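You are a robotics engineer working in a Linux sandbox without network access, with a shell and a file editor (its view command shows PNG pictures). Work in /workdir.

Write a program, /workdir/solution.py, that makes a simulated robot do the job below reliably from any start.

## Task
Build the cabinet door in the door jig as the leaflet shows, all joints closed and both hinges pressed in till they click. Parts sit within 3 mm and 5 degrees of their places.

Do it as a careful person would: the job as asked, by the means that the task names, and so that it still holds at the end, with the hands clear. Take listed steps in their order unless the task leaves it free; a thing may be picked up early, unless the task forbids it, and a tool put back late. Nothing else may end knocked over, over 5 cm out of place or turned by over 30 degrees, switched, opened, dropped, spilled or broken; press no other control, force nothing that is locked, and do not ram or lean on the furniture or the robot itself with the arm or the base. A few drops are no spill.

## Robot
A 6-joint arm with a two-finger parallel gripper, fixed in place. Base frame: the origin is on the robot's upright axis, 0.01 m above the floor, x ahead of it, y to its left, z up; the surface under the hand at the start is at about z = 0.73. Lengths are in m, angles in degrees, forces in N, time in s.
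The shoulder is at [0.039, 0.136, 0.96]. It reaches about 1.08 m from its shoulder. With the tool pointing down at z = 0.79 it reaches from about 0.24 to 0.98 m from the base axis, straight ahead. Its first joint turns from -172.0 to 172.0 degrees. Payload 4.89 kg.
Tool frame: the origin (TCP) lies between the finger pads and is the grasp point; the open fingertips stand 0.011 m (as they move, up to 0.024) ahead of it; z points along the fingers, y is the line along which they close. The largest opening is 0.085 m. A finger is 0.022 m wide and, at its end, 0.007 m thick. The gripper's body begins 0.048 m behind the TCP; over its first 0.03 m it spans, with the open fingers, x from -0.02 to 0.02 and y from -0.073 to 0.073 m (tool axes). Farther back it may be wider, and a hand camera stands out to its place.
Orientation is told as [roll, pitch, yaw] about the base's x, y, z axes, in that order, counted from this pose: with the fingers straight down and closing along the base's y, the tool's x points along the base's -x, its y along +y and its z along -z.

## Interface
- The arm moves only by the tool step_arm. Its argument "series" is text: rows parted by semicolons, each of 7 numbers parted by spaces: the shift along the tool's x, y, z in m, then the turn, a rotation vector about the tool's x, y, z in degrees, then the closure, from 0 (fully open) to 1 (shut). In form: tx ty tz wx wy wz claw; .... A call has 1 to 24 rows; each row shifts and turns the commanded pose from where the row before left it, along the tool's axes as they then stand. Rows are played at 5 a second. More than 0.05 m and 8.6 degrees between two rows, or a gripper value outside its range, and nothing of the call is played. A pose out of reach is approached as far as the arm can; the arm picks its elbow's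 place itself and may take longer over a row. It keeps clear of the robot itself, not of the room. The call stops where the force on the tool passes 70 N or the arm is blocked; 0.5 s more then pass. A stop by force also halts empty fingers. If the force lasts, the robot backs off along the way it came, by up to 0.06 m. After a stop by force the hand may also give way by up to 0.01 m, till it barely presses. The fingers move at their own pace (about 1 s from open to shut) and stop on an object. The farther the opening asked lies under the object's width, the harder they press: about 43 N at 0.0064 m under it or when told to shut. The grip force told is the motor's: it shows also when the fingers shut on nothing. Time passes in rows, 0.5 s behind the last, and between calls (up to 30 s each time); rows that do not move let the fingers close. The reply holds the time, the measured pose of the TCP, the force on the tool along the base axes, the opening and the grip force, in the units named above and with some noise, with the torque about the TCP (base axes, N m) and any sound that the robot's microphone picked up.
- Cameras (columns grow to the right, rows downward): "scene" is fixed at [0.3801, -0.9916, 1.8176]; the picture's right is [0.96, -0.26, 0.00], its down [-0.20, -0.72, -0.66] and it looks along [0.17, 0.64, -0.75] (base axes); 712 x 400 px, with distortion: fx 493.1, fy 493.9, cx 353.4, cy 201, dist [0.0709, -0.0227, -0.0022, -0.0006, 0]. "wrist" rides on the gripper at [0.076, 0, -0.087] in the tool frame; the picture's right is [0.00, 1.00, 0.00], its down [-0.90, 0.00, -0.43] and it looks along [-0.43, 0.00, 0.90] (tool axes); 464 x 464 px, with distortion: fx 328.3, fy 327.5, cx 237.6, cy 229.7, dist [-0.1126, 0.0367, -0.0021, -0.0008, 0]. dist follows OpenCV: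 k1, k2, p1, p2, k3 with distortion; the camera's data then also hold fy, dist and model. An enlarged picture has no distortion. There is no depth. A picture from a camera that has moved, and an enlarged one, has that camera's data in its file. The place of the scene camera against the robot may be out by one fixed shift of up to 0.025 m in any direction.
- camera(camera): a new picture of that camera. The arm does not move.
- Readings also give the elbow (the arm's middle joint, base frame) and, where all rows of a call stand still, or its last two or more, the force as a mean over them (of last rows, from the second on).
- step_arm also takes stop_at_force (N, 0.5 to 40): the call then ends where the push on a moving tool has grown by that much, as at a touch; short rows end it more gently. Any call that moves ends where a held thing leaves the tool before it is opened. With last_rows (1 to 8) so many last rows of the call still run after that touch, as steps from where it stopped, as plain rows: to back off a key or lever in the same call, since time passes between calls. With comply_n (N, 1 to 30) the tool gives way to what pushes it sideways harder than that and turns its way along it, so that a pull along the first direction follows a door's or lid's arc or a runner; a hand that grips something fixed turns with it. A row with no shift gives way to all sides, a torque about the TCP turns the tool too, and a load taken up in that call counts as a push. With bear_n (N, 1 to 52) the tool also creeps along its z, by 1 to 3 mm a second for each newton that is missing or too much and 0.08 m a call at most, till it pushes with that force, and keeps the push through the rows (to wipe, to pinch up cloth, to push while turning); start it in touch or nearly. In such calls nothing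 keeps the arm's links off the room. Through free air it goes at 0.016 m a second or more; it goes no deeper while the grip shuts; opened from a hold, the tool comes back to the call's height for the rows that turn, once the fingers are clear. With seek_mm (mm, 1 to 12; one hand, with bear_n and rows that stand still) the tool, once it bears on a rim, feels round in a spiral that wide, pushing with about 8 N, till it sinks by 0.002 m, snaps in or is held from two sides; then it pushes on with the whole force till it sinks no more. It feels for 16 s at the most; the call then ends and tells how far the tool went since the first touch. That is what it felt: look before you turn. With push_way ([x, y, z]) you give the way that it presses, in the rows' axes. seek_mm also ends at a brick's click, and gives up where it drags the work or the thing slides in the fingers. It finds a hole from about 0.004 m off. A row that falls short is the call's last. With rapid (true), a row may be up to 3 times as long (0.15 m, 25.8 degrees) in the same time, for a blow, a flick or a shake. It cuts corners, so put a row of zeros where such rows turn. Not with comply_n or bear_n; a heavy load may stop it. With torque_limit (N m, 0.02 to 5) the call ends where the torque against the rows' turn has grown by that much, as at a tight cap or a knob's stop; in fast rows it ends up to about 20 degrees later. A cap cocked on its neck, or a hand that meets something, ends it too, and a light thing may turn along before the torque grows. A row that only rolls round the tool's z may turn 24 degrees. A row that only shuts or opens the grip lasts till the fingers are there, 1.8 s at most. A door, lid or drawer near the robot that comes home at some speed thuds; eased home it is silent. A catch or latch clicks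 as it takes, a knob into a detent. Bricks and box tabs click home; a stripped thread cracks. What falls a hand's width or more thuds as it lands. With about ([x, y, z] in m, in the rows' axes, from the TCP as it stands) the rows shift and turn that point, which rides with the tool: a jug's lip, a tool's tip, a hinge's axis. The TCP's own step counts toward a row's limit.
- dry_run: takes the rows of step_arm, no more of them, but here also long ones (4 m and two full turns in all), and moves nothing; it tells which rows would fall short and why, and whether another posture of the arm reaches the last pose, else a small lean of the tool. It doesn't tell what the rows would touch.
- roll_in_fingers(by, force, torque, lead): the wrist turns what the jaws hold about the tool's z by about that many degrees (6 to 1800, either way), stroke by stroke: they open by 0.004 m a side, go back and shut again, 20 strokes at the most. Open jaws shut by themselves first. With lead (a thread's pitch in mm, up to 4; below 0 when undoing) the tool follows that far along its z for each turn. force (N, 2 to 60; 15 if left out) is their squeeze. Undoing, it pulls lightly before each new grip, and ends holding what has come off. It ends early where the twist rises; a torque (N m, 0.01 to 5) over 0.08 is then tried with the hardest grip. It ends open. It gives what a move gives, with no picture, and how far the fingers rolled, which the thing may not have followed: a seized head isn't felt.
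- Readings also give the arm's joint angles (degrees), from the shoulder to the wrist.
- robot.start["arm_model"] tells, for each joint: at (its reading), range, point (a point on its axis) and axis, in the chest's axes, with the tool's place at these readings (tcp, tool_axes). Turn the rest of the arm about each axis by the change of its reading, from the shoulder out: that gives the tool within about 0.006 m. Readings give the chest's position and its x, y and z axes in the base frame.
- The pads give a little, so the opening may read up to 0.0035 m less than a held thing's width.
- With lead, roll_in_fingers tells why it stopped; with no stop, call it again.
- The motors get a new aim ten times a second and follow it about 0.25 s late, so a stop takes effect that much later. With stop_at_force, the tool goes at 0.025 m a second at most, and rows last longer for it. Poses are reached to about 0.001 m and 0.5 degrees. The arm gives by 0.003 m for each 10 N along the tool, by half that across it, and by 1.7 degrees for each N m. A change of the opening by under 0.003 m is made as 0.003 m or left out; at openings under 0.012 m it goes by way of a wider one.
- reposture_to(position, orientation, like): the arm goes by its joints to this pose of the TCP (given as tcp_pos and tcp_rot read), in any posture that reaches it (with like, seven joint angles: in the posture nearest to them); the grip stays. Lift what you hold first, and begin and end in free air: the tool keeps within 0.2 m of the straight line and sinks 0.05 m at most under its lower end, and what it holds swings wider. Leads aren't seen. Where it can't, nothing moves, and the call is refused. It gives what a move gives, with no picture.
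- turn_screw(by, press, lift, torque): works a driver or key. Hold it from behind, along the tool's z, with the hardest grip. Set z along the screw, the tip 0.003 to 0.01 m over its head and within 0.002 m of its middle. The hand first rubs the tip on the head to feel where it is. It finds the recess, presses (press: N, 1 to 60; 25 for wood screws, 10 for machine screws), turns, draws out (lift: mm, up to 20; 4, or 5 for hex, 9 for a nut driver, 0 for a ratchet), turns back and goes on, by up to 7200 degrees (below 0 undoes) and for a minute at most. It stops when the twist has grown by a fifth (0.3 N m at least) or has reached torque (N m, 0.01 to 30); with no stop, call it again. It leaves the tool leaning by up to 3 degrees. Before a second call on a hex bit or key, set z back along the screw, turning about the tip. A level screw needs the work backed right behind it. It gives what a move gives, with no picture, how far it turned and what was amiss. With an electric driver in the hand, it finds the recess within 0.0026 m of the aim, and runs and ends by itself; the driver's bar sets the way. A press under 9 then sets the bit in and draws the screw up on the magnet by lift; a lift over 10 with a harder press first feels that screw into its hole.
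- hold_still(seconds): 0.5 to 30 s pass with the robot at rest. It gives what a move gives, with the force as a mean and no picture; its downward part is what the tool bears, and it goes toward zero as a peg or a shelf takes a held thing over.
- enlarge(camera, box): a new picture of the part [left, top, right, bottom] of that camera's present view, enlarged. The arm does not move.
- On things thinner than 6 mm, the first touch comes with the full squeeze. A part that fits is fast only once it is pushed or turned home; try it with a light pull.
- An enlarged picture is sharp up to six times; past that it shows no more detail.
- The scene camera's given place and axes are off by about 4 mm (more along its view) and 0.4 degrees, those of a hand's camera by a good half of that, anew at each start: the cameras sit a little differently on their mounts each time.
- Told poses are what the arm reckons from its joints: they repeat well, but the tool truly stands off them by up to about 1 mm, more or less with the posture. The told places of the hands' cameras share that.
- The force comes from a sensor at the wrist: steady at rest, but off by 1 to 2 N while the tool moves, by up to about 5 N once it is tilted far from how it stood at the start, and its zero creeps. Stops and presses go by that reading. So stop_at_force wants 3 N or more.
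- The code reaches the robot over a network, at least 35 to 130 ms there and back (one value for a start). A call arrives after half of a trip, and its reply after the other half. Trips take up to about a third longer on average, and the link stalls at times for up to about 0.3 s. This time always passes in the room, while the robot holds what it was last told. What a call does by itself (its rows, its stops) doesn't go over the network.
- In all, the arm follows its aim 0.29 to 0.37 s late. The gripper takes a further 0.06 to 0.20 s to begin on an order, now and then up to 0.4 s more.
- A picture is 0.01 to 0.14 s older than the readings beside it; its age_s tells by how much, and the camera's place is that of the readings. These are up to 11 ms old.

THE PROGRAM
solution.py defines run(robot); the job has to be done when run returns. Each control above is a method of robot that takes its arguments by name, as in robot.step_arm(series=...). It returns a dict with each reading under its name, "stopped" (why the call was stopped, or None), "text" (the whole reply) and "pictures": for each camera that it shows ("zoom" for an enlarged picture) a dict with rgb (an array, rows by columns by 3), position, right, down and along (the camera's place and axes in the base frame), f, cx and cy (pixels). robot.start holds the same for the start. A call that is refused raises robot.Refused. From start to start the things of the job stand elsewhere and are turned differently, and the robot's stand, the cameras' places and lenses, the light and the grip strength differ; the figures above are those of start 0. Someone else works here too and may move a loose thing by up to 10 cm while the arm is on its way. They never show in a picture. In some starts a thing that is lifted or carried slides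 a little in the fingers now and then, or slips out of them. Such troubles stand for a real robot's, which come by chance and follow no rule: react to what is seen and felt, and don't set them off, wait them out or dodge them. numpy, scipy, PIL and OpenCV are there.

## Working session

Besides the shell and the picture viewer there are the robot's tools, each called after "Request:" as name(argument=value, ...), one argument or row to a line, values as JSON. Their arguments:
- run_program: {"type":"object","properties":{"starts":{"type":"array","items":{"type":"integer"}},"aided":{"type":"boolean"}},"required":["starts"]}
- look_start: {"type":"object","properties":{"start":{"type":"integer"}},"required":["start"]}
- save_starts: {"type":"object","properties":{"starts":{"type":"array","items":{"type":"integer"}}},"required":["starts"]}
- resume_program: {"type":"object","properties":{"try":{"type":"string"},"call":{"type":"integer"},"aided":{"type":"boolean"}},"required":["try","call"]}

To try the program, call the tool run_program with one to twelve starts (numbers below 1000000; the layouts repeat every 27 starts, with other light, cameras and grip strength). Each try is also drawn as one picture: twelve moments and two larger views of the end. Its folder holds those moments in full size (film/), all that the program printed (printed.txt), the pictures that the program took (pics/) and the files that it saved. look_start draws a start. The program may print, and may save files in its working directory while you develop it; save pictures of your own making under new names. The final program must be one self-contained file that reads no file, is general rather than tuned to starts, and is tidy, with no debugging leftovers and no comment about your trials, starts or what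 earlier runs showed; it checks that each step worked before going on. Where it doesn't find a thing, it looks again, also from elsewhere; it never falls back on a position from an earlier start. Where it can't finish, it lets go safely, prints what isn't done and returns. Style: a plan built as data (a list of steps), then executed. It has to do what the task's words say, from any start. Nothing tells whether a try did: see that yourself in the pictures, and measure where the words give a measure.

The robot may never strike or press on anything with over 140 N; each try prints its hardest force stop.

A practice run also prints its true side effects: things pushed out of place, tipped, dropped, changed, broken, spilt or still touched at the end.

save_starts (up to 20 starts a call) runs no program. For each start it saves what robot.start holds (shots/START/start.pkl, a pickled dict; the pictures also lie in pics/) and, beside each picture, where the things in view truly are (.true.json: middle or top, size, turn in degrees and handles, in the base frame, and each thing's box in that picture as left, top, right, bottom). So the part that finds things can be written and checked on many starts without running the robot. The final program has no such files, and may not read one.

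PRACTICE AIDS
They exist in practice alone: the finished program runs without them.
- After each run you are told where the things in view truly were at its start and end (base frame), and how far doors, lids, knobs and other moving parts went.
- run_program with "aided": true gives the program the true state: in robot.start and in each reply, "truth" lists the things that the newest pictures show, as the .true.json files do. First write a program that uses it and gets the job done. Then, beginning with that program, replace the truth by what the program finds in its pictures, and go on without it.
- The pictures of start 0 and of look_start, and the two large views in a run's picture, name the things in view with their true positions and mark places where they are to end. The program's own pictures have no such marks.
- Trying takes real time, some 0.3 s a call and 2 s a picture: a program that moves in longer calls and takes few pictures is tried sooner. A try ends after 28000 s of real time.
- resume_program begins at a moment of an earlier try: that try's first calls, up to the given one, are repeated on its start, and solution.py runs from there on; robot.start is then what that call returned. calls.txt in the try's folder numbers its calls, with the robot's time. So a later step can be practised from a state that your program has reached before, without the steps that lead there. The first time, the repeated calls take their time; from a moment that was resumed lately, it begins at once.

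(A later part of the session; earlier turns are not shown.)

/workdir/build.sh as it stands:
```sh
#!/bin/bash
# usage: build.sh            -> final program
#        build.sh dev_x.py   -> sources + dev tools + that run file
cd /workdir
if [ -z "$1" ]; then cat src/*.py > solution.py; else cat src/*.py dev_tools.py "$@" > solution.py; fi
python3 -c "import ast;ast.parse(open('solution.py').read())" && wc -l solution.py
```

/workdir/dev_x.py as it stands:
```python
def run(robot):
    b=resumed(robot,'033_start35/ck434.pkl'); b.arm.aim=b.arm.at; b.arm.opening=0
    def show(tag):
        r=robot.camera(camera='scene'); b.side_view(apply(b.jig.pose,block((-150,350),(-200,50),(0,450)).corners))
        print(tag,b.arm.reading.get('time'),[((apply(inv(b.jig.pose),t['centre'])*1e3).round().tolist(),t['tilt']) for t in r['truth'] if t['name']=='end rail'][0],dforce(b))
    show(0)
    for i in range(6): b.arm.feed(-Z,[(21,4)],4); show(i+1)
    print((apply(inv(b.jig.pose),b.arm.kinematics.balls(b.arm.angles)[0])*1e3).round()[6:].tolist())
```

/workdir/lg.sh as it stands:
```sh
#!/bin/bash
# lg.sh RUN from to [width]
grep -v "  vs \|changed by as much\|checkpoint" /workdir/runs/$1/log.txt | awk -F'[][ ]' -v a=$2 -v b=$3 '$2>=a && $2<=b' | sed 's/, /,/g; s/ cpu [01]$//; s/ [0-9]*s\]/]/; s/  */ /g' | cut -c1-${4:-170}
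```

```bash
cd /workdir && cat src/k_build.py | sed -n 1,330p
```

```text
# ---------------------------------------------------------------- building

HOVER = 5
FAIR_COST = 6
DOOR_GIVE = shift(y=0.036) @ turn(X, -7)
LEANS = np.arange(-3.6, 3.7, 0.2)


class Builder(Worker):
    """Puts the parts into their seats."""

    def __init__(self, robot):
        super().__init__(robot)
        self.target, self.times_trued = None, 0

    def seated(self, name):
        return next((thing for thing in self.things if thing.seat is SEATS[name]), None)

    # ---- fetching

    def coast(self, seat, grip_tool, gap, room):
        """How far (mm) before the seat the hand has to stop with this grip, or None if that is too far."""
        place, way = self.jig.pose @ seat.pose, self.jig.pose[:3, :3] @ seat.way
        for left in (*np.arange(0, seat.coast, 4), seat.coast):
            last = moved(place, -way * left * MM) @ grip_tool
            beyond = moved(last, way * (4 if left < seat.coast else 0) * MM)
            if room.passes([beyond, last @ shift(z=-0.025), last @ shift(z=-0.05)], gap + 5 * MM, None, 1 * MM):
                return left
        return None

    def into(self, seat, thing):
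        """The goal_for of best_hold for a seat. Grips that keep the joint out of the camera's sight cost more."""
        place, way = self.jig.pose @ seat.pose, self.jig.pose[:3, :3] @ seat.way
        joint = apply(self.jig.pose, np.mean(list(seat.joints.values()), 0) * MM)
        room = self.room(without=[thing])

        def goal_for(grip):
            hovers = [moved(place, -way * (seat.stroke + out) * MM) @ grip.tool for out in (HOVER, 25)]
            if not room.passes(hovers, grip.width, None, 2 * MM):
                return None
            if seat.shape is HINGE and self.arm.kinematics.angles(place @ DOOR_GIVE @ grip.tool, 2) is None:
                return None
            if (left := self.coast(seat, grip.tool, grip.width, room)) is None:
                return None
            sight = unit(apply(inv(hovers[0] @ CAMERA), joint))[1]
            if seat.shape in (PLAIN_STILE, HINGE_STILE, HINGE):
                blind = grip.tool[:3, 0] @ grip.tool[:3, 3] > 0.01
            else:
                blind = ramp(sight, 0.3, 0.5) + ramp(-sight, 0.45, 0.6)
            return self.strain(hovers[0]) + 3 * blind + left / 100, place

        return remembered(goal_for)

    def goals(self, thing):
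        """The goal_for of each empty seat that the thing fits, and of the detours to it."""
        seats = [seat for seat in SEATS.values() if seat.shape is thing.shape and not self.seated(seat.name)]
        return [self.into(seat, thing) for seat in seats[:2] + DETOURS.get(thing.shape, [])]

    def asides(self, thing, limit=np.inf):
        """The goal_for for laying the thing where it can be taken on at a cost under the limit.

        With no limit, two more follow, each for laying it where the one before can take it.
        """
        goals, places = self.goals(thing), self.free_places(thing)
        for _ in range(1 if limit < np.inf else 3):
            holds = [[self.best_hold(thing, goal_for, place, limit=2 * FAIR_COST) for goal_for in goals]
                     for place in places]
            rated = [(np.mean([hold.cost if hold else 2 * FAIR_COST for hold in row]), place)
                     for row, place in zip(holds, places) if any(row)]
            goals = [self.onto(thing, sorted((pair for pair in rated if pair[0] < limit), key=lambda pair: pair[0]))]
            yield goals[0]

    def move_aside(self, thing, limit=np.inf, waiting=()):
        """(part, hold) for laying the thing aside, or for first laying aside what hinders that; or None."""
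        hindering = self.covering(thing.shape, thing.pose, but=thing)
        if not set(hindering) - set(waiting) and self.laid_aside.count(thing) < 6 and self.best_hold(thing):
            for goal_for in self.asides(thing, limit):
                if hold := self.best_hold(thing, goal_for):
                    return thing, hold
        gaps = {other: box_gap(boxes_of(thing), boxes_of(other))
                for other in self.strays(*SMALL_PARTS) if other is not thing}
        for other in hindering + [other for other in sorted(gaps, key=gaps.get) if gaps[other] < 0.02]:
            if other not in waiting and (move := self.move_aside(other, waiting=(thing, *waiting))):
                return move
        return None

    def door_gap(self, part):
        return box_gap(boxes_of(part), boxes((DOOR.solids, self.jig.pose)), 0.1)

    def cramped(self, part, limit):
        """Whether the part lies where the door will stand, or taking it past the door will cost over the limit."""
        def cost(*extra):
            hold = self.best_hold(part, extra=extra)
            return hold.cost if hold else np.inf

        gap, later = self.door_gap(part), cost(Thing(DOOR, self.jig.pose))
        shut_in = later == np.inf and apply(inv(self.jig.pose), part.middle)[1] > 0
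        return gap < 0 or shut_in or later >= limit and (gap < 0.1 or later > cost() + 3)

    def best_part(self, seat):
        """(part, hold) for the seat. Parts in the door's way go first, then stray slats, then the far ones."""
        def rank(choice):
            part, hold = choice
            stray = part.shape is SLAT and part not in self.racked()
            distance = np.linalg.norm(part.middle[:2]) if part in self.racked() else 0
            return self.door_gap(part) >= 0, not stray, hold.cost - 200 * distance

        holds = [(part, self.best_hold(part, self.into(seat, part))) for part in self.loose(seat.shape)
                 if not self.covering(part.shape, part.pose, but=part)]
        return min((choice for choice in holds if choice[1]), key=rank, default=(None, None))

    def drag_free(self, thing):
        """A drag toward where the thing can be taken for its seat or to be laid aside, or None."""
        if self.laid_aside.count(thing) > 12:
            return None
        goals = self.goals(thing) + list(self.asides(thing))
        return self.best_drag(thing, lambda grip: any(goal_for(grip) for goal_for in goals) and (0, None))

    def make_room(self, seat, but):
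        """(part, hold or drag) for clearing the door's room of a part, or None."""
        for part in sorted(self.strays(*SMALL_PARTS), key=lambda part: -part.middle[2]):
            in_the_way = self.door_gap(part) < 0
            if part is not but and (in_the_way or part.shape is not seat.shape and self.cramped(part, 3)):
                if move := self.move_aside(part):
                    return move
                trapped = in_the_way or part.shape in (SLAT, HINGE) and self.cramped(part, FAIR_COST)
                if trapped and self.laid_aside.count(part) < 4 and (drag := self.drag_free(part)):
                    return part, drag
        return None

    def next_move(self, seat):
        """(part, hold or drag, the seat it goes to or None) for the next thing to do toward filling the seat."""
        choices = ((*self.best_part(target), target) for target in [seat, *DETOURS.get(seat.shape, ())])
        part, hold, target = next((choice for choice in choices if choice[1]), (None, None, None))
        if move := self.make_room(seat, but=part):
            return *move, None
        cost = hold.cost if hold else np.inf
        for other in self.strays(seat.shape) if cost > FAIR_COST else ():
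            if move := self.move_aside(other, cost - 1.5):
                return *move, None
        if hold:
            return part, hold, target
        for part in self.strays(seat.shape):
            for other in self.covering(part.shape, part.pose, but=part) + [part]:
                if drag := self.drag_free(other):
                    return other, drag, None
        return self.loose(seat.shape)[0], None, None

    def fetch(self, seat):
        """Take a part for the seat, after laying aside what is in the way or lies awkwardly."""
        if seat.shape is SLAT:
            self.slide_rack()
        seen = []
        for _ in range(30):
            thing, means, self.target = self.next_move(seat)
            if thing not in seen:
                self.refresh(thing)
                seen.append(thing)
                continue
            if means is None:
                self.lose(thing, "cannot be gripped as it lies")
            if isinstance(means, Drag):
                self.drag(thing, means)
            else:
                self.take(thing, means)
                if self.target:
                    return
                self.put_down(means.goal)
            self.laid_aside.append(thing)
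            seen.clear()
        raise Setback(f"no {seat.shape.name} came to lie handy")

    # ---- lining up

    def aim_for(self, seat):
        """Where the seat is now, by the parts that receive it."""
        frames = [self.seated(name).pose @ inv(SEATS[name].pose) for name in seat.joints]
        if len(frames) == 1:
            return frames[0] @ seat.pose
        drawn = np.array(list(seat.joints.values())) * MM
        errors = np.array([apply(inv(self.jig.pose) @ T, point) for T, point in zip(frames, drawn)]) - drawn
        slant = np.polyfit(drawn[:, 0], errors[:, 1], 1)[0]
        errors[:, 1] -= slant * (drawn[:, 0] - seat.pose[0, 3])
        return self.jig.pose @ shift(*(errors.min(0) + errors.max(0)) / 2) @ seat.pose @ turn(Z, np.degrees(slant))

    def sight_door(self, views):
        """Fit the frame built so far, and set the fixed camera's view right against the hand camera's.

        Returns what turns true poses into those that the arm reckons in this posture.
        """
        built = [thing for thing in self.things if thing.seat and thing.shape not in (SLAT, HINGE)]
        leeway = {thing: spread((0.7, 0.45, 0.2), 0.12) for thing in built} | {self.jig: FIXED}

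        def lean_by(degrees):
            for thing in self.things:
                if thing.seat and thing is not self.jig:
                    thing.pose = self.jig.pose @ turn(X, degrees) @ thing.seat.pose
            return sum(self.eye.support(thing, views, self.things) for thing in built if thing.shape is HINGE_STILE)

        lean_by(max(LEANS, key=lean_by) if self.seated("hinge stile") else 0)
        off = self.eye.fit(built, views, self.things, FINE, leeway, sway=spread(0.6, 0.1))
        camera, side = self.eye.camera(views[0]), views[-1]
        reckoned = camera @ inv(off[views[0].stand]) @ inv(camera)
        side.told = reckoned @ side.told @ off[SIDE_STAND]
        return reckoned

    def line_up(self, seat, nudge):
        """Bring the held part just before its seat, seeing it with the parts that receive it. Returns its goal."""
        thing, arm = self.held, self.arm
        way = self.jig.pose[:3, :3] @ seat.way
        drawn = np.array(list(seat.joints.values())) * MM
        tips = apply(inv(seat.pose), drawn + seat.way * seat.stroke * MM)
        tolerance = (0.8 if seat.shape is SLAT else 0.45) * MM
        for attempt in range(5):
            joints = [apply(self.jig.pose, point + block(50, 24, 40).corners) for point in drawn]
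            views = self.snap(*self.bands(), *joints) + [self.side_view(np.vstack([self.held_corners(), *joints]))]
            place = self.sight_door(views) @ self.aim_for(seat) @ nudge
            self.sight_held(views)
            if seat.shape is END_RAIL and self.eye.groove_true(thing, views, self.things) < -0.5:
                self.put_back()
                self.note_groove(thing, -thing.groove_seen - 1)
                raise Setback("the rail was held with its groove outward")
            hover = moved(place, -way * (seat.stroke + HOVER) * MM)
            miss = apply(hover, tips) - apply(thing.place(arm.at), tips)
            aside = np.linalg.norm(np.cross(miss, way), axis=1).max()
            if aside < tolerance * (1 + attempt / 3) and np.abs(miss @ way).max() < 1.5 * MM:
                break
            arm.settle(hover @ inv(thing.pose), apply(thing.pose, tips), way, 0.7 * tolerance)
            self.check_hold()
        return place

    # ---- joining

    def lower(self, seat, nudge):
        """Try to slide the held part down into its seat. True if it may be let go."""
        thing, arm = self.held, self.arm
        place = self.line_up(seat, nudge)
        start, force, torque = arm.aim, arm.force, arm.torque
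        coast = self.coast(seat, inv(thing.pose), self.grip.width, self.room())
        coast = seat.coast if coast is None else coast

        def left():
            return (thing.place(arm.at)[2, 3] - place[2, 3]) / MM

        length = left() - coast + (0 if coast else 4)
        entry = min(length, HOVER + 6)
        landing = 0 if coast else 8
        arm.feed(-Z, [(entry, 1.5), (length - entry - landing, 4), (landing, 1.5)], 4 if seat.coast else 8)
        arm.wait()
        self.check_hold()
        hangs_free = np.linalg.norm(arm.force - force) < 3 and np.linalg.norm(arm.torque - torque) < 0.2
        if left() < max(coast + 2, 4.5) and (hangs_free or not coast):
            return True
        arm.go(start, 6 * MM, rest=2)
        return False

    def press(self, seat, nudge):
        """Try to push the held hinge into its bore till it clicks, following the door as it leans back."""
        thing, arm, way = self.held, self.arm, self.jig.pose[:3, 1]
        tip = shift(y=seat.stroke * MM)
        lead = nudge @ shift(z=0.4 * MM) @ tip @ turn(X, -3.5) @ inv(tip)
        place = self.line_up(seat, lead)
        start, force, arm.heard = arm.aim, arm.force, ""

        def push():
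            return (force - arm.force) @ way

        def advance(length):
            gone = ((arm.aim @ thing.pose)[:3, 3] - (start @ thing.pose)[:3, 3]) @ way + length * MM
            arm.go(moved(start @ thing.pose @ turn(X, -0.11 * push()), way * gone) @ inv(thing.pose), 2 * MM)

        arm.feed(way, [(42, 1.5)], 5)
        if (thing.place(arm.at)[:3, 3] - place[:3, 3]) @ way > 10 * MM:
            for _ in range(24):
                if "snap" in arm.heard or push() > 48 or arm.gap < 2 * MM:
                    break
                advance(3)
        for _ in range(20):
            if push() < 1.5:
                break
            advance(-np.clip(push() / 2, 2.5, 6))
        self.check_hold()
        if "snap" in arm.heard:
            upright = self.jig.pose @ seat.pose
            upright[2, 3] = (place @ inv(lead))[2, 3]
            arm.go(upright @ inv(thing.pose), 2 * MM, rest=2, stop_at_force=8)
            return True
        arm.go(start, 3 * MM, rest=2)
        return False

    def install(self, name):
        """Fetch a part for this seat, join it and see that it sits there."""
        seat = SEATS[name]
        if not self.seated(name):
            if self.held and not self.target:
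                self.put_down(self.taken_from)
            if not self.held:
                self.fetch(seat)
            thing, target, way = self.held, self.target, self.jig.pose[:3, :3] @ seat.way
            self.travel(moved(self.jig.pose @ target.pose, -way * (target.stroke + 25) * MM) @ inv(thing.pose))
            join = self.press if seat.shape is HINGE else self.lower
            if not any(join(target, nudge) for nudge in nudges(seat)):
                self.put_back()
                for rail, closing in itertools.product(map(self.seated, seat.joints), (X, Y)):
                    if rail.shape in (END_RAIL, CENTER_RAIL):
                        self.true_up(rail, closing)
                raise Setback(f"the {name} would not go in")
            self.let_go(5 * MM if abs(self.arm.at[2, 1]) > 0.7 else 12 * MM)
            thing.pose = self.jig.pose @ target.pose
            if target is not seat:
                raise Setback(f"the {name} was set down to be gripped anew")
            thing.seat = seat
        self.inspect(self.seated(name))

    def put_back(self):
        """Put the held part down where it came from; a slat is laid flat on free bench."""
        if thing := self.held:
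            places = self.free_places(thing) if thing.shape is SLAT else []
            ending = self.onto(thing, [(0, place) for place in places])(self.grip)
            self.put_down(ending[1] if ending else self.taken_from)

    # ---- checking

    def door_views(self, thing, seat, side=-Y):
        """Views of both cameras on a part of the door, with the frame round it."""
        views = self.look_at(thing, 1, max(0.22, 1.6 * thing.shape.radius), [self.jig.pose[:3, :3] @ side])
        joints = apply(self.jig.pose, np.array(list(seat.joints.values())) * MM)
        return views + [self.side_view(np.vstack([thing.corners, joints]))]

    def sight_joined(self, thing, seat, side):
```

```bash
cd /workdir && sed -n 34,44p runs/045_start22/calls.txt; sed -n 70,80p runs/045_start22/calls.txt; ./build.sh dev_run.py && cp -r src bak/046; df -h /workdir | tail -1; du -sh runs
```

```text
34 54.5 s step_arm
35 54.5 s enlarge
36 57.3 s step_arm
37 57.3 s enlarge
38 92.9 s step_arm
39 95.4 s step_arm
40 95.5 s enlarge
41 98.6 s step_arm
42 98.6 s enlarge
43 101.8 s step_arm
44 101.8 s enlarge
70 147.8 s step_arm
71 147.8 s enlarge
72 150.7 s step_arm
73 150.8 s enlarge
74 163.0 s step_arm
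75 163.1 s enlarge
76 163.2 s enlarge
77 163.2 s enlarge
78 167.4 s step_arm
79 167.5 s enlarge
80 167.5 s enlarge
2565 solution.py
/dev/vda        252G   13G   69G  16% /
11G	runs
```

Request:
run_program(
  starts=[20,47,44,45,46,48,49,50,51,52,53,74],
  aided=true,
)

```text
start 20: the program ran to its end; ended at 1366 s after 860 calls; force stops 0; side effects: none; picture: runs/048_start20/film.png
truly, at the start (base frame, m): plain stile middle [0.734, -0.071, 0.76], turned -90.0 degrees; end rail middle [0.9, 0.104, 0.744], turned -3.0 degrees; end rail middle [0.959, 0.015, 0.744], turned 144.0 degrees; center rail middle [0.839, -0.055, 0.767], turned 14.0 degrees; door slat middle [0.715, -0.418, 0.764], turned -70.0 degrees; door slat middle [0.749, -0.407, 0.764], turned -70.0 degrees; door slat middle [0.783, -0.396, 0.764], turned -70.0 degrees; door slat middle [0.816, -0.382, 0.764], turned -70.0 degrees; door slat middle [0.851, -0.373, 0.764], turned -70.0 degrees; door slat middle [0.884, -0.356, 0.764], turned -70.0 degrees; door slat middle [0.919, -0.347, 0.764], turned -70.0 degrees; door slat middle [0.953, -0.337, 0.764], turned -70.0 degrees; hinge stile middle [0.601, -0.09, 0.744], turned -100.0 degrees; cup hinge middle [0.926, 0.362, 0.745], turned -95.0 degrees; cup hinge middle [0.817, 0.396, 0.745], turned -26.0 degrees; rail block middle [0.762, 0.23, 0.751], turned -87.0 degrees
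truly, at the end (base frame, m): plain stile middle [0.81, -0.038, 0.772], turned 89.0 degrees; end rail middle [0.809, -0.208, 0.869], turned 89.0 degrees; end rail middle [0.812, 0.132, 0.869], turned -90.0 degrees; center rail middle [0.81, -0.038, 0.869], turned -90.0 degrees; door slat middle [0.81, -0.12, 0.927], turned 89.0 degrees; door slat middle [0.81, -0.12, 0.887], turned 89.0 degrees; door slat middle [0.809, -0.121, 0.848], turned 89.0 degrees; door slat middle [0.809, -0.12, 0.808], turned 89.0 degrees; door slat middle [0.811, 0.045, 0.927], turned 89.0 degrees; door slat middle [0.811, 0.045, 0.887], turned 89.0 degrees; door slat middle [0.811, 0.045, 0.848], turned 89.0 degrees; door slat middle [0.811, 0.044, 0.808], turned 89.0 degrees; hinge stile middle [0.81, -0.038, 0.966], turned -91.0 degrees; cup hinge middle [0.775, 0.067, 0.968], turned -91.0 degrees; cup hinge middle [0.773, -0.143, 0.968], turned -91.0 degrees
[860] The door is built.

start 47: the program ran to its end; ended at 1345 s after 816 calls; force stops 0; side effects: none; picture: runs/048_start47/film.png
truly, at the start (base frame, m): plain stile middle [0.734, -0.071, 0.764], turned -90.0 degrees; end rail middle [0.9, 0.104, 0.748], turned -3.0 degrees; end rail middle [0.959, 0.014, 0.748], turned 144.0 degrees; center rail middle [0.839, -0.055, 0.772], turned 14.0 degrees; door slat middle [0.714, -0.419, 0.769], turned -70.0 degrees; door slat middle [0.749, -0.408, 0.769], turned -70.0 degrees; door slat middle [0.783, -0.396, 0.769], turned -70.0 degrees; door slat middle [0.816, -0.382, 0.769], turned -70.0 degrees; door slat middle [0.851, -0.373, 0.769], turned -70.0 degrees; door slat middle [0.883, -0.357, 0.769], turned -70.0 degrees; door slat middle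 [0.918, -0.348, 0.769], turned -70.0 degrees; door slat middle [0.953, -0.337, 0.769], turned -70.0 degrees; hinge stile middle [0.601, -0.09, 0.748], turned -100.0 degrees; cup hinge middle [0.926, 0.362, 0.749], turned -95.0 degrees; cup hinge middle [0.817, 0.396, 0.749], turned -26.0 degrees
truly, at the end (base frame, m): plain stile middle [0.81, -0.038, 0.776], turned 89.0 degrees; end rail middle [0.812, 0.132, 0.873], turned -90.0 degrees; end rail middle [0.809, -0.208, 0.873], turned 90.0 degrees; center rail middle [0.81, -0.038, 0.873], turned -90.0 degrees; door slat middle [0.81, -0.12, 0.931], turned -91.0 degrees; door slat middle [0.81, -0.12, 0.892], turned -91.0 degrees; door slat middle [0.81, -0.12, 0.852], turned -91.0 degrees; door slat middle [0.809, -0.12, 0.813], turned -91.0 degrees; door slat middle [0.811, 0.045, 0.931], turned -91.0 degrees; door slat middle [0.811, 0.045, 0.892], turned -91.0 degrees; door slat middle [0.811, 0.044, 0.852], turned -91.0 degrees; door slat middle [0.811, 0.044, 0.813], turned 89.0 degrees; hinge stile middle [0.81, -0.038, 0.97], turned -91.0 degrees; cup hinge middle [0.775, 0.067, 0.973], turned -91.0 degrees; cup hinge middle [0.773, -0.143, 0.973], turned -91.0 degrees
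[62] fit the plain stile: the center rail is not where it was
[816] The door is built.

start 44: the program ran to its end; ended at 1501 s after 846 calls; force stops 0; side effects: none; picture: runs/048_start44/film.png
truly, at the start (base frame, m): plain stile middle [0.689, -0.134, 0.761], turned 97.0 degrees; end rail middle [0.921, -0.006, 0.748], turned 108.0 degrees; end rail middle [0.788, 0.468, 0.745], turned 20.0 degrees; center rail middle [0.772, 0.386, 0.759], turned -180.0 degrees; door slat middle [0.584, -0.417, 0.766], turned -92.0 degrees; door slat middle [0.62, -0.42, 0.766], turned -92.0 degrees; door slat middle [0.656, -0.422, 0.766], turned -92.0 degrees; door slat middle [0.692, -0.421, 0.766], turned -92.0 degrees; door slat middle [0.728, -0.425, 0.766], turned -92.0 degrees; door slat middle [0.764, -0.422, 0.766], turned -92.0 degrees; door slat middle [0.8, -0.427, 0.766], turned -92.0 degrees; door slat middle [0.836, -0.43, 0.766], turned -92.0 degrees; hinge stile middle [0.559, -0.124, 0.745], turned -95.0 degrees; cup hinge middle [0.646, 0.263, 0.746], turned 118.0 degrees; cup hinge middle [0.692, 0.423, 0.746], turned 12.0 degrees
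truly, at the end (base frame, m): plain stile middle [0.786, -0.082, 0.773], turned 85.0 degrees; end rail middle [0.802, 0.088, 0.87], turned -95.0 degrees; end rail middle [0.77, -0.251, 0.87], turned 85.0 degrees; center rail middle [0.786, -0.082, 0.87], turned 84.0 degrees; door slat middle [0.778, -0.164, 0.928], turned 84.0 degrees; door slat middle [0.778, -0.164, 0.889], turned 84.0 degrees; door slat middle [0.778, -0.163, 0.849], turned 84.0 degrees; door slat middle [0.778, -0.163, 0.81], turned 85.0 degrees; door slat middle [0.794, 0.001, 0.928], turned 84.0 degrees; door slat middle [0.794, 0.001, 0.889], turned 84.0 degrees; door slat middle [0.794, 0.0, 0.849], turned -96.0 degrees; door slat middle [0.794, 0.0, 0.81], turned 85.0 degrees; hinge stile middle [0.786, -0.081, 0.967], turned -95.0 degrees; cup hinge middle [0.76, 0.026, 0.97], turned -95.0 degrees; cup hinge middle [0.74, -0.183, 0.97], turned -95.0 degrees
[71] fit the plain stile: the end rail slipped out of the fingers
[164] fit the center rail: the center rail slipped out of the fingers
[262] fit the right rail: the end rail is not seen under the fingers
[270] fit the right rail: the end rail is not where it was
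[294] fit the right rail: the end rail slipped out of the fingers
[410] fit the left slat 2: the slat slipped out of the fingers
[846] The door is built.

start 45: the program ran to its end; ended at 1284 s after 776 calls; force stops 0; side effects: none; picture: runs/048_start45/film.png
truly, at the start (base frame, m): plain stile middle [0.756, -0.188, 0.766], turned -91.0 degrees; end rail middle [0.946, -0.103, 0.75], turned 168.0 degrees; end rail middle [0.882, -0.029, 0.758], turned 0.0 degrees; center rail middle [0.78, 0.178, 0.774], turned -135.0 degrees; door slat middle [0.648, -0.573, 0.77], turned -84.0 degrees; door slat middle [0.684, -0.57, 0.77], turned -84.0 degrees; door slat middle [0.72, -0.567, 0.77], turned -84.0 degrees; door slat middle [0.756, -0.561, 0.77], turned -84.0 degrees; door slat middle [0.792, -0.56, 0.77], turned -84.0 degrees; door slat middle [0.827, -0.552, 0.77], turned -84.0 degrees; door slat middle [0.863, -0.552, 0.77], turned -84.0 degrees; door slat middle [0.899, -0.55, 0.77], turned -84.0 degrees; hinge stile middle [0.666, -0.185, 0.75], turned 90.0 degrees; cup hinge middle [0.858, 0.232, 0.751], turned 93.0 degrees; cup hinge middle [0.68, 0.292, 0.751], turned -72.0 degrees
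truly, at the end (base frame, m): plain stile middle [0.816, -0.181, 0.778], turned -92.0 degrees; end rail middle [0.809, -0.351, 0.875], turned 87.0 degrees; end rail middle [0.823, -0.011, 0.875], turned -92.0 degrees; center rail middle [0.816, -0.181, 0.875], turned -92.0 degrees; door slat middle [0.812, -0.263, 0.933], turned -93.0 degrees; door slat middle [0.813, -0.263, 0.893], turned -93.0 degrees; door slat middle [0.813, -0.263, 0.854], turned -92.0 degrees; door slat middle [0.812, -0.263, 0.814], turned -92.0 degrees; door slat middle [0.819, -0.098, 0.933], turned -93.0 degrees; door slat middle [0.819, -0.098, 0.893], turned -93.0 degrees; door slat middle [0.819, -0.099, 0.854], turned -92.0 degrees; door slat middle [0.819, -0.098, 0.814], turned -92.0 degrees; hinge stile middle [0.815, -0.181, 0.972], turned -92.0 degrees; cup hinge middle [0.784, -0.075, 0.975], turned -92.0 degrees; cup hinge middle [0.775, -0.284, 0.975], turned -92.0 degrees
[776] The door is built.

start 46: the program ran to its end; ended at 1596 s after 935 calls; force stops 0; side effects: none; picture: runs/048_start46/film.png
truly, at the start (base frame, m): plain stile middle [0.965, 0.026, 0.756], turned 86.0 degrees; end rail middle [0.601, 0.284, 0.741], turned 48.0 degrees; end rail middle [0.929, 0.161, 0.741], turned 175.0 degrees; center rail middle [0.871, 0.407, 0.741], turned 74.0 degrees; door slat middle [0.741, -0.29, 0.761], turned -108.0 degrees; door slat middle [0.775, -0.302, 0.761], turned -108.0 degrees; door slat middle [0.809, -0.314, 0.761], turned -108.0 degrees; door slat middle [0.844, -0.323, 0.761], turned -108.0 degrees; door slat middle [0.877, -0.337, 0.761], turned -108.0 degrees; door slat middle [0.913, -0.343, 0.761], turned -108.0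 degrees; door slat middle [0.946, -0.357, 0.761], turned -108.0 degrees; door slat middle [0.98, -0.37, 0.761], turned -108.0 degrees; hinge stile middle [0.682, -0.018, 0.741], turned -66.0 degrees; cup hinge middle [0.839, 0.483, 0.741], turned -106.0 degrees; cup hinge middle [0.734, 0.542, 0.741], turned -131.0 degrees; rail block middle [0.765, 0.323, 0.747], turned -83.0 degrees
truly, at the end (base frame, m): plain stile middle [0.851, 0.031, 0.768], turned 97.0 degrees; end rail middle [0.83, 0.2, 0.865], turned -83.0 degrees; end rail middle [0.871, -0.137, 0.865], turned 97.0 degrees; center rail middle [0.851, 0.031, 0.865], turned -83.0 degrees; door slat middle [0.861, -0.05, 0.923], turned 97.0 degrees; door slat middle [0.861, -0.051, 0.884], turned 97.0 degrees; door slat middle [0.861, -0.051, 0.844], turned 97.0 degrees; door slat middle [0.861, -0.05, 0.805], turned 97.0 degrees; door slat middle [0.841, 0.114, 0.923], turned 97.0 degrees; door slat middle [0.841, 0.114, 0.884], turned 97.0 degrees; door slat middle [0.841, 0.114, 0.844], turned 97.0 degrees; door slat middle [0.84, 0.113, 0.805], turned 97.0 degrees; hinge stile middle [0.85, 0.031, 0.962], turned -83.0 degrees; cup hinge middle [0.827, -0.078, 0.965], turned -83.0 degrees; cup hinge middle [0.802, 0.131, 0.965], turned -83.0 degrees
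[219] fit the right rail: the end rail slipped out of the fingers
[664] fit the hinge stile: the hinge stile slipped out of the fingers
[693] fit the hinge stile: the hinge stile slipped out of the fingers
[756] fit the hinge stile: the hinge stile was set down to be gripped anew
[935] The door is built.

start 48: the program ran to its end; ended at 1354 s after 820 calls; force stops 0; side effects: none; picture: runs/048_start48/film.png
truly, at the start (base frame, m): plain stile middle [0.642, -0.054, 0.769], turned 99.0 degrees; end rail middle [0.717, 0.157, 0.753], turned 88.0 degrees; end rail middle [0.823, 0.336, 0.753], turned 114.0 degrees; center rail middle [0.515, 0.32, 0.753], turned -153.0 degrees; door slat middle [0.577, -0.523, 0.774], turned -71.0 degrees; door slat middle [0.612, -0.512, 0.774], turned -71.0 degrees; door slat middle [0.646, -0.502, 0.774], turned -71.0 degrees; door slat middle [0.679, -0.488, 0.774], turned -71.0 degrees; door slat middle [0.714, -0.479, 0.774], turned -71.0 degrees; door slat middle [0.747, -0.463, 0.774], turned -71.0 degrees; door slat middle [0.782, -0.454, 0.774], turned -71.0 degrees; door slat middle [0.817, -0.444, 0.774], turned -71.0 degrees; hinge stile middle [0.556, -0.086, 0.753], turned -90.0 degrees; cup hinge middle [0.816, 0.074, 0.759], turned -89.0 degrees; cup hinge middle [0.69, 0.42, 0.754], turned -89.0 degrees
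truly, at the end (base frame, m): plain stile middle [0.747, -0.116, 0.781], turned -90.0 degrees; end rail middle [0.747, -0.286, 0.878], turned 90.0 degrees; end rail middle [0.747, 0.054, 0.878], turned -90.0 degrees; center rail middle [0.747, -0.116, 0.878], turned 90.0 degrees; door slat middle [0.747, -0.199, 0.936], turned -90.0 degrees; door slat middle [0.747, -0.199, 0.896], turned 90.0 degrees; door slat middle [0.747, -0.199, 0.857], turned 90.0 degrees; door slat middle [0.747, -0.199, 0.818], turned 90.0 degrees; door slat middle [0.747, -0.034, 0.936], turned 90.0 degrees; door slat middle [0.747, -0.033, 0.896], turned 90.0 degrees; door slat middle [0.747, -0.033, 0.857], turned 90.0 degrees; door slat middle [0.747, -0.033, 0.818], turned 90.0 degrees; hinge stile middle [0.747, -0.116, 0.975], turned -90.0 degrees; cup hinge middle [0.711, -0.011, 0.978], turned -90.0 degrees; cup hinge middle [0.71, -0.221, 0.978], turned -90.0 degrees
[626] fit the right hinge: the cup hinge slipped out of the fingers
[647] fit the right hinge: the arm was stopped on its way (None)
[820] The door is built.

start 49: the program ran to its end; ended at 1275 s after 770 calls; force stops 0; side effects: none; picture: runs/048_start49/film.png
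truly, at the start (base frame, m): plain stile middle [0.63, -0.062, 0.772], turned -92.0 degrees; end rail middle [0.587, 0.203, 0.78], turned -128.0 degrees; end rail middle [0.75, -0.072, 0.768], turned 53.0 degrees; center rail middle [0.507, 0.067, 0.756], turned 169.0 degrees; door slat middle [0.683, -0.452, 0.777], turned -73.0 degrees; door slat middle [0.718, -0.442, 0.777], turned -73.0 degrees; door slat middle [0.753, -0.433, 0.777], turned -73.0 degrees; door slat middle [0.787, -0.42, 0.777], turned -73.0 degrees; door slat middle [0.822, -0.413, 0.777], turned -73.0 degrees; door slat middle [0.855, -0.398, 0.777], turned -73.0 degrees; door slat middle [0.891, -0.391, 0.777], turned -73.0 degrees; door slat middle [0.926, -0.382, 0.777], turned -73.0 degrees; hinge stile middle [0.562, -0.056, 0.756], turned -91.0 degrees; cup hinge middle [0.741, 0.341, 0.757], turned -94.0 degrees; cup hinge middle [0.871, 0.046, 0.757], turned 86.0 degrees; rail block middle [0.721, 0.215, 0.763], turned -92.0 degrees
truly, at the end (base frame, m): plain stile middle [0.758, -0.086, 0.784], turned -92.0 degrees; end rail middle [0.751, -0.256, 0.881], turned 88.0 degrees; end rail middle [0.765, 0.084, 0.881], turned -92.0 degrees; center rail middle [0.758, -0.086, 0.881], turned -92.0 degrees; door slat middle [0.755, -0.168, 0.939], turned 87.0 degrees; door slat middle [0.755, -0.168, 0.899], turned 87.0 degrees; door slat middle [0.755, -0.169, 0.86], turned 88.0 degrees; door slat middle [0.754, -0.168, 0.821], turned 88.0 degrees; door slat middle [0.762, -0.004, 0.939], turned 87.0 degrees; door slat middle [0.762, -0.004, 0.899], turned 87.0 degrees; door slat middle [0.762, -0.004, 0.86], turned 88.0 degrees; door slat middle [0.761, -0.004, 0.821], turned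 88.0 degrees; hinge stile middle [0.758, -0.086, 0.978], turned -92.0 degrees; cup hinge middle [0.726, 0.02, 0.98], turned -92.0 degrees; cup hinge middle [0.717, -0.19, 0.98], turned -92.0 degrees
[770] The door is built.

start 50: the program ran to its end; ended at 1338 s after 806 calls; force stops 0; side effects: none; picture: runs/048_start50/film.png
truly, at the start (base frame, m): plain stile middle [0.726, -0.044, 0.761], turned -88.0 degrees; end rail middle [0.814, 0.001, 0.757], turned -140.0 degrees; end rail middle [0.912, 0.315, 0.745], turned 148.0 degrees; center rail middle [0.934, 0.105, 0.745], turned 6.0 degrees; door slat middle [0.667, -0.355, 0.766], turned -90.0 degrees; door slat middle [0.703, -0.356, 0.766], turned -90.0 degrees; door slat middle [0.739, -0.357, 0.766], turned -90.0 degrees; door slat middle [0.775, -0.355, 0.766], turned -90.0 degrees; door slat middle [0.811, -0.358, 0.766], turned -90.0 degrees; door slat middle [0.847, -0.354, 0.766], turned -90.0 degrees; door slat middle [0.883, -0.357, 0.766], turned -90.0 degrees; door slat middle [0.919, -0.359, 0.766], turned -90.0 degrees; hinge stile middle [0.657, -0.061, 0.745], turned -85.0 degrees; cup hinge middle [0.684, 0.457, 0.746], turned -63.0 degrees; cup hinge middle [0.811, 0.452, 0.746], turned 105.0 degrees; slat block middle [0.793, -0.357, 0.747], turned -90.0 degrees
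truly, at the end (base frame, m): plain stile middle [0.84, 0.001, 0.773], turned 96.0 degrees; end rail middle [0.857, -0.169, 0.87], turned 96.0 degrees; end rail middle [0.824, 0.17, 0.87], turned -84.0 degrees; center rail middle [0.84, 0.0, 0.87], turned 96.0 degrees; door slat middle [0.848, -0.082, 0.928], turned -85.0 degrees; door slat middle [0.848, -0.082, 0.889], turned -85.0 degrees; door slat middle [0.849, -0.081, 0.849], turned -85.0 degrees; door slat middle [0.848, -0.082, 0.81], turned -85.0 degrees; door slat middle [0.832, 0.083, 0.928], turned -85.0 degrees; door slat middle [0.832, 0.082, 0.889], turned -85.0 degrees; door slat middle [0.832, 0.083, 0.849], turned -85.0 degrees; door slat middle [0.832, 0.083, 0.81], turned -84.0 degrees; hinge stile middle [0.84, 0.0, 0.967], turned -84.0 degrees; cup hinge middle [0.814, -0.108, 0.97], turned -84.0 degrees; cup hinge middle [0.794, 0.101, 0.97], turned -84.0 degrees
[806] The door is built.

start 51: the program ran to its end; ended at 1414 s after 867 calls; force stops 0; side effects: none; picture: runs/048_start51/film.png
truly, at the start (base frame, m): plain stile middle [0.737, -0.001, 0.764], turned -94.0 degrees; end rail middle [0.877, -0.018, 0.761], turned 110.0 degrees; end rail middle [0.947, 0.371, 0.749], turned 86.0 degrees; center rail middle [0.971, -0.074, 0.749], turned -26.0 degrees; door slat middle [0.651, -0.345, 0.769], turned -98.0 degrees; door slat middle [0.686, -0.351, 0.769], turned -98.0 degrees; door slat middle [0.722, -0.357, 0.769], turned -98.0 degrees; door slat middle [0.757, -0.36, 0.769], turned -98.0 degrees; door slat middle [0.793, -0.368, 0.769], turned -98.0 degrees; door slat middle [0.829, -0.369, 0.769], turned -98.0 degrees; door slat middle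 [0.864, -0.377, 0.769], turned -98.0 degrees; door slat middle [0.899, -0.384, 0.769], turned -98.0 degrees; hinge stile middle [0.639, -0.058, 0.749], turned -93.0 degrees; cup hinge middle [0.881, 0.444, 0.749], turned 20.0 degrees; cup hinge middle [0.769, 0.421, 0.749], turned 98.0 degrees
truly, at the end (base frame, m): plain stile middle [0.853, -0.023, 0.776], turned -89.0 degrees; end rail middle [0.851, 0.147, 0.873], turned -89.0 degrees; end rail middle [0.855, -0.193, 0.873], turned 91.0 degrees; center rail middle [0.853, -0.023, 0.873], turned 91.0 degrees; door slat middle [0.854, -0.106, 0.932], turned 91.0 degrees; door slat middle [0.854, -0.106, 0.892], turned 91.0 degrees; door slat middle [0.854, -0.106, 0.853], turned 91.0 degrees; door slat middle [0.854, -0.107, 0.813], turned 91.0 degrees; door slat middle [0.852, 0.059, 0.932], turned 91.0 degrees; door slat middle [0.853, 0.059, 0.892], turned 91.0 degrees; door slat middle [0.853, 0.058, 0.853], turned 91.0 degrees; door slat middle [0.852, 0.059, 0.813], turned 91.0 degrees; hinge stile middle [0.853, -0.023, 0.971], turned -89.0 degrees; cup hinge middle [0.818, -0.128, 0.973], turned -89.0 degrees; cup hinge middle [0.815, 0.082, 0.973], turned -89.0 degrees
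[867] The door is built.

start 52: the program ran to its end; ended at 1316 s after 868 calls; force stops 0; side effects: none; picture: runs/048_start52/film.png
truly, at the start (base frame, m): plain stile middle [0.619, 0.016, 0.759], turned 89.0 degrees; end rail middle [0.457, 0.391, 0.744], turned 128.0 degrees; end rail middle [0.494, 0.232, 0.744], turned 73.0 degrees; center rail middle [0.802, 0.151, 0.744], turned 24.0 degrees; door slat middle [0.524, -0.338, 0.764], turned -89.0 degrees; door slat middle [0.56, -0.339, 0.764], turned -89.0 degrees; door slat middle [0.596, -0.339, 0.764], turned -89.0 degrees; door slat middle [0.632, -0.336, 0.764], turned -89.0 degrees; door slat middle [0.668, -0.338, 0.764], turned -89.0 degrees; door slat middle [0.704, -0.333, 0.764], turned -89.0 degrees; door slat middle [0.74, -0.335, 0.764], turned -89.0 degrees; door slat middle [0.776, -0.336, 0.764], turned -89.0 degrees; hinge stile middle [0.521, -0.009, 0.744], turned 98.0 degrees; cup hinge middle [0.584, 0.455, 0.744], turned 39.0 degrees; cup hinge middle [0.844, 0.207, 0.744], turned -131.0 degrees; rail block middle [0.655, 0.299, 0.75], turned -89.0 degrees
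truly, at the end (base frame, m): plain stile middle [0.711, -0.001, 0.771], turned -89.0 degrees; end rail middle [0.715, -0.171, 0.868], turned 91.0 degrees; end rail middle [0.707, 0.17, 0.868], turned -89.0 degrees; center rail middle [0.712, -0.001, 0.868], turned 91.0 degrees; door slat middle [0.714, -0.083, 0.926], turned -89.0 degrees; door slat middle [0.714, -0.084, 0.887], turned -89.0 degrees; door slat middle [0.714, -0.084, 0.847], turned -89.0 degrees; door slat middle [0.713, -0.083, 0.808], turned -89.0 degrees; door slat middle [0.71, 0.082, 0.926], turned -89.0 degrees; door slat middle [0.71, 0.082, 0.887], turned -89.0 degrees; door slat middle [0.71, 0.081, 0.847], turned 91.0 degrees; door slat middle [0.709, 0.083, 0.808], turned 91.0 degrees; hinge stile middle [0.711, 0.0, 0.965], turned -89.0 degrees; cup hinge middle [0.673, 0.104, 0.968], turned -89.0 degrees; cup hinge middle [0.677, -0.106, 0.968], turned -89.0 degrees
[275] fit the left slat 1: the slat slipped out of the fingers
[357] fit the left slat 2: the slat slipped out of the fingers
[461] fit the left slat 4: the slat slipped out of the fingers
[868] The door is built.

start 53: the program ran to its end; ended at 1162 s after 802 calls; force stops 0; side effects: none; picture: runs/048_start53/film.png
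truly, at the start (base frame, m): plain stile middle [0.622, -0.053, 0.766], turned -88.0 degrees; end rail middle [0.574, 0.467, 0.751], turned 168.0 degrees; end rail middle [0.727, 0.194, 0.763], turned -90.0 degrees; center rail middle [0.656, 0.126, 0.751], turned 174.0 degrees; door slat middle [0.598, -0.358, 0.771], turned -111.0 degrees; door slat middle [0.631, -0.372, 0.771], turned -111.0 degrees; door slat middle [0.664, -0.386, 0.771], turned -111.0 degrees; door slat middle [0.699, -0.397, 0.771], turned -111.0 degrees; door slat middle [0.731, -0.413, 0.771], turned -111.0 degrees; door slat middle [0.766, -0.422, 0.771], turned -111.0 degrees; door slat middle [0.799, -0.438, 0.771], turned -111.0 degrees; door slat middle [0.832, -0.452, 0.771], turned -111.0 degrees; hinge stile middle [0.542, 0.0, 0.751], turned 86.0 degrees; cup hinge middle [0.632, 0.425, 0.751], turned 5.0 degrees; cup hinge middle [0.506, 0.336, 0.751], turned 139.0 degrees; rail block middle [0.686, 0.278, 0.757], turned -90.0 degrees
truly, at the end (base frame, m): plain stile middle [0.718, -0.052, 0.778], turned 88.0 degrees; end rail middle [0.711, -0.223, 0.875], turned 88.0 degrees; end rail middle [0.725, 0.117, 0.875], turned -92.0 degrees; center rail middle [0.718, -0.053, 0.875], turned 88.0 degrees; door slat middle [0.715, -0.135, 0.934], turned -93.0 degrees; door slat middle [0.715, -0.136, 0.894], turned -93.0 degrees; door slat middle [0.715, -0.135, 0.855], turned -93.0 degrees; door slat middle [0.714, -0.135, 0.815], turned -92.0 degrees; door slat middle [0.722, 0.03, 0.934], turned -93.0 degrees; door slat middle [0.722, 0.029, 0.894], turned -93.0 degrees; door slat middle [0.722, 0.03, 0.855], turned -92.0 degrees; door slat middle [0.721, 0.03, 0.815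], turned -92.0 degrees; hinge stile middle [0.718, -0.052, 0.972], turned -92.0 degrees; cup hinge middle [0.677, -0.156, 0.975], turned -92.0 degrees; cup hinge middle [0.686, 0.054, 0.975], turned -92.0 degrees
[802] The door is built.

start 74: the program ran to its end; ended at 1304 s after 842 calls; force stops 0; side effects: none; picture: runs/048_start74/film.png
truly, at the start (base frame, m): plain stile middle [0.734, -0.071, 0.772], turned -90.0 degrees; end rail middle [0.9, 0.104, 0.756], turned -3.0 degrees; end rail middle [0.959, 0.014, 0.756], turned 144.0 degrees; center rail middle [0.839, -0.055, 0.78], turned 14.0 degrees; door slat middle [0.714, -0.419, 0.777], turned -70.0 degrees; door slat middle [0.749, -0.408, 0.777], turned -70.0 degrees; door slat middle [0.783, -0.396, 0.777], turned -70.0 degrees; door slat middle [0.816, -0.382, 0.777], turned -70.0 degrees; door slat middle [0.851, -0.373, 0.777], turned -70.0 degrees; door slat middle [0.883, -0.357, 0.777], turned -70.0 degrees; door slat middle [0.918, -0.348, 0.777], turned -70.0 degrees; door slat middle [0.953, -0.337, 0.777], turned -70.0 degrees; hinge stile middle [0.601, -0.09, 0.756], turned -100.0 degrees; cup hinge middle [0.926, 0.362, 0.757], turned -95.0 degrees; cup hinge middle [0.817, 0.396, 0.757], turned -26.0 degrees; rail block middle [0.762, 0.229, 0.763], turned -87.0 degrees
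truly, at the end (base frame, m): plain stile middle [0.81, -0.038, 0.784], turned 89.0 degrees; end rail middle [0.812, 0.131, 0.881], turned -91.0 degrees; end rail middle [0.809, -0.209, 0.881], turned 89.0 degrees; center rail middle [0.81, -0.039, 0.881], turned -90.0 degrees; door slat middle [0.809, -0.121, 0.939], turned 89.0 degrees; door slat middle [0.809, -0.121, 0.9], turned 89.0 degrees; door slat middle [0.81, -0.121, 0.86], turned 89.0 degrees; door slat middle [0.809, -0.121, 0.821], turned 89.0 degrees; door slat middle [0.811, 0.044, 0.939], turned 89.0 degrees; door slat middle [0.811, 0.044, 0.9], turned 89.0 degrees; door slat middle [0.811, 0.044, 0.86], turned 89.0 degrees; door slat middle [0.811, 0.044, 0.821], turned 90.0 degrees; hinge stile middle [0.81, -0.039, 0.978], turned -91.0 degrees; cup hinge middle [0.775, 0.066, 0.981], turned -91.0 degrees; cup hinge middle [0.773, -0.144, 0.981], turned -91.0 degrees
[842] The door is built.
```

```bash
cd /workdir && ./lg.sh 048_start48 610 680 190 | head -50; echo; ./lg.sh 048_start47 50 100 190 | grep -v " vs " | head -30
```

```text
[612] door [-0.1,0.1,-0.4] [-0.04,-0.02,0.02] side [ 0.2 0.2 -0.2] [[0.0,0.1,0.1],[-0.5,0.3,0.1],[0.1,0.2,-0.2],[-0.4,0.2,-0.1]]
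[612] joined hinge stile True home 0.90 else 0.26
[612] true hinge stile [-0.2,0.7,219.2] -90.0 90
[612] inspect hinge stile None None
[612] STEP fit the right hinge t=1032
[612] next_move cup hinge seat=True cost 0.0 grip [0.0,-44.2,24.4] [-100.84,-100.84,-41.77] open 36 rock 0
[618] refresh cup hinge [589.2,-356.1,755.7] [-90.45,-0.49,-0.02] [0.1,0.8,0.3]
[618] next_move cup hinge seat=True cost 0.0 grip [0.0,-44.2,24.4] [-100.84,-100.84,-41.77] open 36 rock 0
[624] take gap 17.9/17.5
[625] ! heard: thud | stopped in row 24: the held thing left the tool; the commanded pose is now the measured one [1.3,-0.8,-0.8] 0.0
[626] PRINT fit the right hinge: the cup hinge slipped out of the fingers
[638] find_missing [] [('cup hinge',[0.7,0.3,-0.0])] cpu 5
[638] find_missing [] [('cup hinge',[0.7,0.3,-0.0])]
[638] next_move cup hinge seat=True cost 0.0 grip [0.0,-44.2,24.4] [-100.84,-100.84,-41.77] open 36 rock 0
[644] refresh cup hinge [592.7,-223.6,760.0] [13.09,-12.6,-89.52] [0.9,0.5,-0.5]
[644] next_move cup hinge seat=True cost 0.0 grip [0.0,-44.2,24.4] [-100.84,-100.84,-41.77] open 36 rock 0
[647] ! out of reach,approached as far as the arm can: row 1 (row 1: the arm would meet the robot's body; short by 0.003 m and 3.0 degrees) [1.3,-0.7,-0.7] 0.0361
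[647] PRINT fit the right hinge: the arm was stopped on its way (None)
[648] next_move cup hinge seat=True cost 0.5 grip [0.0,-39.2,26.0] [-110.4,-110.4,-29.58] open 36 rock 0
[655] refresh cup hinge [714.7,420.0,760.0] [12.88,-12.74,-88.0] [-0.1,-0.6,-0.6]
[655] next_move cup hinge seat=True cost 0.5 grip [0.0,-39.2,26.0] [-110.4,-110.4,-29.58] open 36 rock 0
[662] take gap 17.9/17.5
[670] door [-0.0,-0.1,-0.3] [-0.04,-0.02,0.02] side [ 0. -0.1 0.3] [[-0.1,0.3,0.1],[0.3,0.3,0.0],[-0.0,0.0,-0.0],[0.1,0.6,-0.3],[-1.1,0.7,0.0]]
[670] held cup hinge [0.1,-0.5,-7.8] [-7.71,0.36,-0.03] 0.87/0.71 err [-0.0,0.3,-0.0] SLID [1.0,0.0,0.0] [-0.0,-4.0,-0.0] cpu 2
[679] door [-0.2,0.3,0.1] [-0.02,0.02,0.01] side [-0. -0.1 -0.1] [[-0.2,0.3,0.1],[-0.0,0.3,-0.1],[0.0,0.4,-0.0],[-0.1,0.1,-0.3],[0.5,0.0,-0.0]]
[679] held cup hinge [-0.1,-0.0,0.3] [-0.24,-0.41,0.11] 0.87/0.78 err [0.8,0.7,0.8] 
[679] line_up goal [-0.3,0.7,1.3] [-3.64,-0.0,-0.0] at [0.0,-15.3,1.2] [-3.77,-0.41,0.32] cpu 3
[680] feed False [702.4,-221.8,1009.5] [171.69,0.16,53.31] F [-0.8 -1. -0.2] T [0.07 0.22 0.03]

[56] survey None [2.4,0.4,-3.5] [-0.12,-0.11,-0.06] 0.7396 [810.9,-38.2,751.6] [0.0,-0.0,-90.53] side [-4.3,-3.4,6.2] [-0.29,-0.16,0.01] cpu 75
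[56] STEP fit the plain stile t=111
[56] next_move center rail seat=None cost 3.0 grip [-17.0,0.0,-17.2] [0.0,45.0,0.0] open 37 rock 0 cpu 4
[62] PRINT fit the plain stile: the center rail is not where it was
[73] find_missing [] [('center rail',[0.8,-0.1,0.7])] cpu 29
[73] find_missing [] [('center rail',[0.8,-0.1,0.7])]
[73] next_move center rail seat=None cost 7.0 grip [0.0,-28.6,-16.3] [-35.18,-35.18,-84.92] open 58 rock 0 cpu 7
[79] refresh center rail [839.9,-55.0,772.3] [-89.64,24.79,45.67] [0.9,-0.0,0.3]
[79] next_move center rail seat=None cost 7.2 grip [0.0,-26.6,3.7] [-35.18,-35.18,-84.92] open 48 rock 0 cpu 7
[85] take gap 40.0/40.0
[90] held center rail [-0.5,0.3,-0.2] [1.56,0.19,-0.24] 0.84/0.85 err [-1.1,0.1,0.8] SLID [-3.5,0.0,3.5] [0.0,0.0,0.0]
[92] feed False [768.6,-565.7,776.6] [-167.05,0.73,-66.48] F [-0.9 -0.8 3.4] T [0.07 0.12 0.14]
[94] put_down [765.0,-565.0,749.1] [-69.03,69.67,-69.67] cpu 3
[94] next_move end rail seat=None cost 0.4 grip [0.0,-16.6,25.6] [-80.18,-80.18,-61.52] open 68 rock 0 cpu 2
```

```bash
cd /workdir && cat src/d_arm.py | sed -n '/^class Arm/,$p'
```

```text
class Arm:
    """Plays tool poses as rows and keeps track of the commanded pose."""

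    def __init__(self, robot):
        self.robot = robot
        self.kinematics = Kinematics(robot.start)
        self.reading = robot.start
        self.aim = self.at
        self.opening = self.gap
        self.heard = ""

    @property
    def at(self):
        rotation = Rotation.from_euler("xyz", self.reading["tcp_rot"], degrees=True).as_matrix()
        return pose(rotation * [-1, 1, -1], self.reading["tcp_pos"])

    @property
    def gap(self):
        return self.reading["finger_gap"]

    @property
    def force(self):
        return np.array(self.reading["ft_force"])

    @property
    def torque(self):
        return np.array(self.reading["wrist_torque"])

    @property
    def angles(self):
        return np.delete(self.reading["joint angles"], 2)

    def play(self, poses, rest=0, **options):
        """Go through the poses, one a row, then rest for some rows. True if nothing stopped the arm."""
        poses = list(poses) + [poses[-1]] * rest
        closure = np.clip(1 - self.opening / OPEN, 0, 1)
        for first in range(0, len(poses), 24):
            rows, way = [], [self.aim]
            for T in poses[first:first + 24]:
                step = untwist(inv(way[-1]) @ T)
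                move, spin = step[:3].round(4), np.degrees(step[3:]).round(1)
                rows.append(" ".join(f"{v:.4f}" for v in (*move, *spin, closure)))
                way.append(way[-1] @ twist(np.r_[move, np.radians(spin)]))
            self.reading = self.robot.step_arm(series="; ".join(rows), **options)
            self.heard += self.reading["text"]
            self.aim = way[-1]
            halted = bool(self.reading["stopped"]) or "out of reach" in self.reading["text"]
            if halted:
                self.aim = self._nearest(way)
            distance, angle = apart(self.aim, self.at)
            slack = np.linalg.norm(self.force) / 10 + (0 if rest > 1 and first + 24 >= len(poses) else 0.5)
            if distance > (0.9 + 4 * slack) * MM or angle > 0.6 + 1.5 * slack:
                self.aim = self.at
            if halted:
                return False
        return True

    def _nearest(self, way):
        here = self.at
        fine = [way[0]] + [T for a, b in zip(way, way[1:]) for T in line(a, b, 0.3 * MM, 0.2)]
        return min(fine, key=lambda T: np.dot(apart(T, here), (1, MM)))

    def go(self, T, step=0.04, rest=0, **options):
        return self.play(line(self.aim, T, step), rest, **options)

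    def feed(self, way, legs, force):
        """Go along a way by legs of (length, step) in mm. False if the push grew by the force before the end."""
        counts = [(length, round(length / step)) for length, step in legs]
        gone = np.cumsum([length / count for length, count in counts for _ in range(count)])
        return self.play([moved(self.aim, way * length * MM) for length in gone], stop_at_force=force)

    def wait(self, rows=2):
        self.play([self.aim] * rows)

    def set_opening(self, gap):
        self.opening = gap
        self.wait(2)

    def settle(self, T, points, way, tolerance):
        """Bring these points of the tool frame where pose T puts them, most exactly across a way.

        The arm drops very small changes of its aim, so each try comes in from a step aside on all axes.
        """
        correction = np.zeros(6)
        for attempt in range(7):
            aim = T @ twist(correction)
            aside = moved(pose(turn(np.ones(3), 1.2)[:3, :3] @ aim[:3, :3], aim[:3, 3]), np.array([-2.5, 2.5, 3]) * MM)
            self.play(line(self.aim, aside, 0.02) + [aside, aim], rest=3)
            miss = np.linalg.norm((apply(self.at, points) - apply(T, points)) * (1 - 0.7 * np.abs(way)), axis=1).max()
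            if miss < tolerance * (1 + attempt / 5):
                return
            correction += 0.5 * untwist(inv(self.at) @ T)
```

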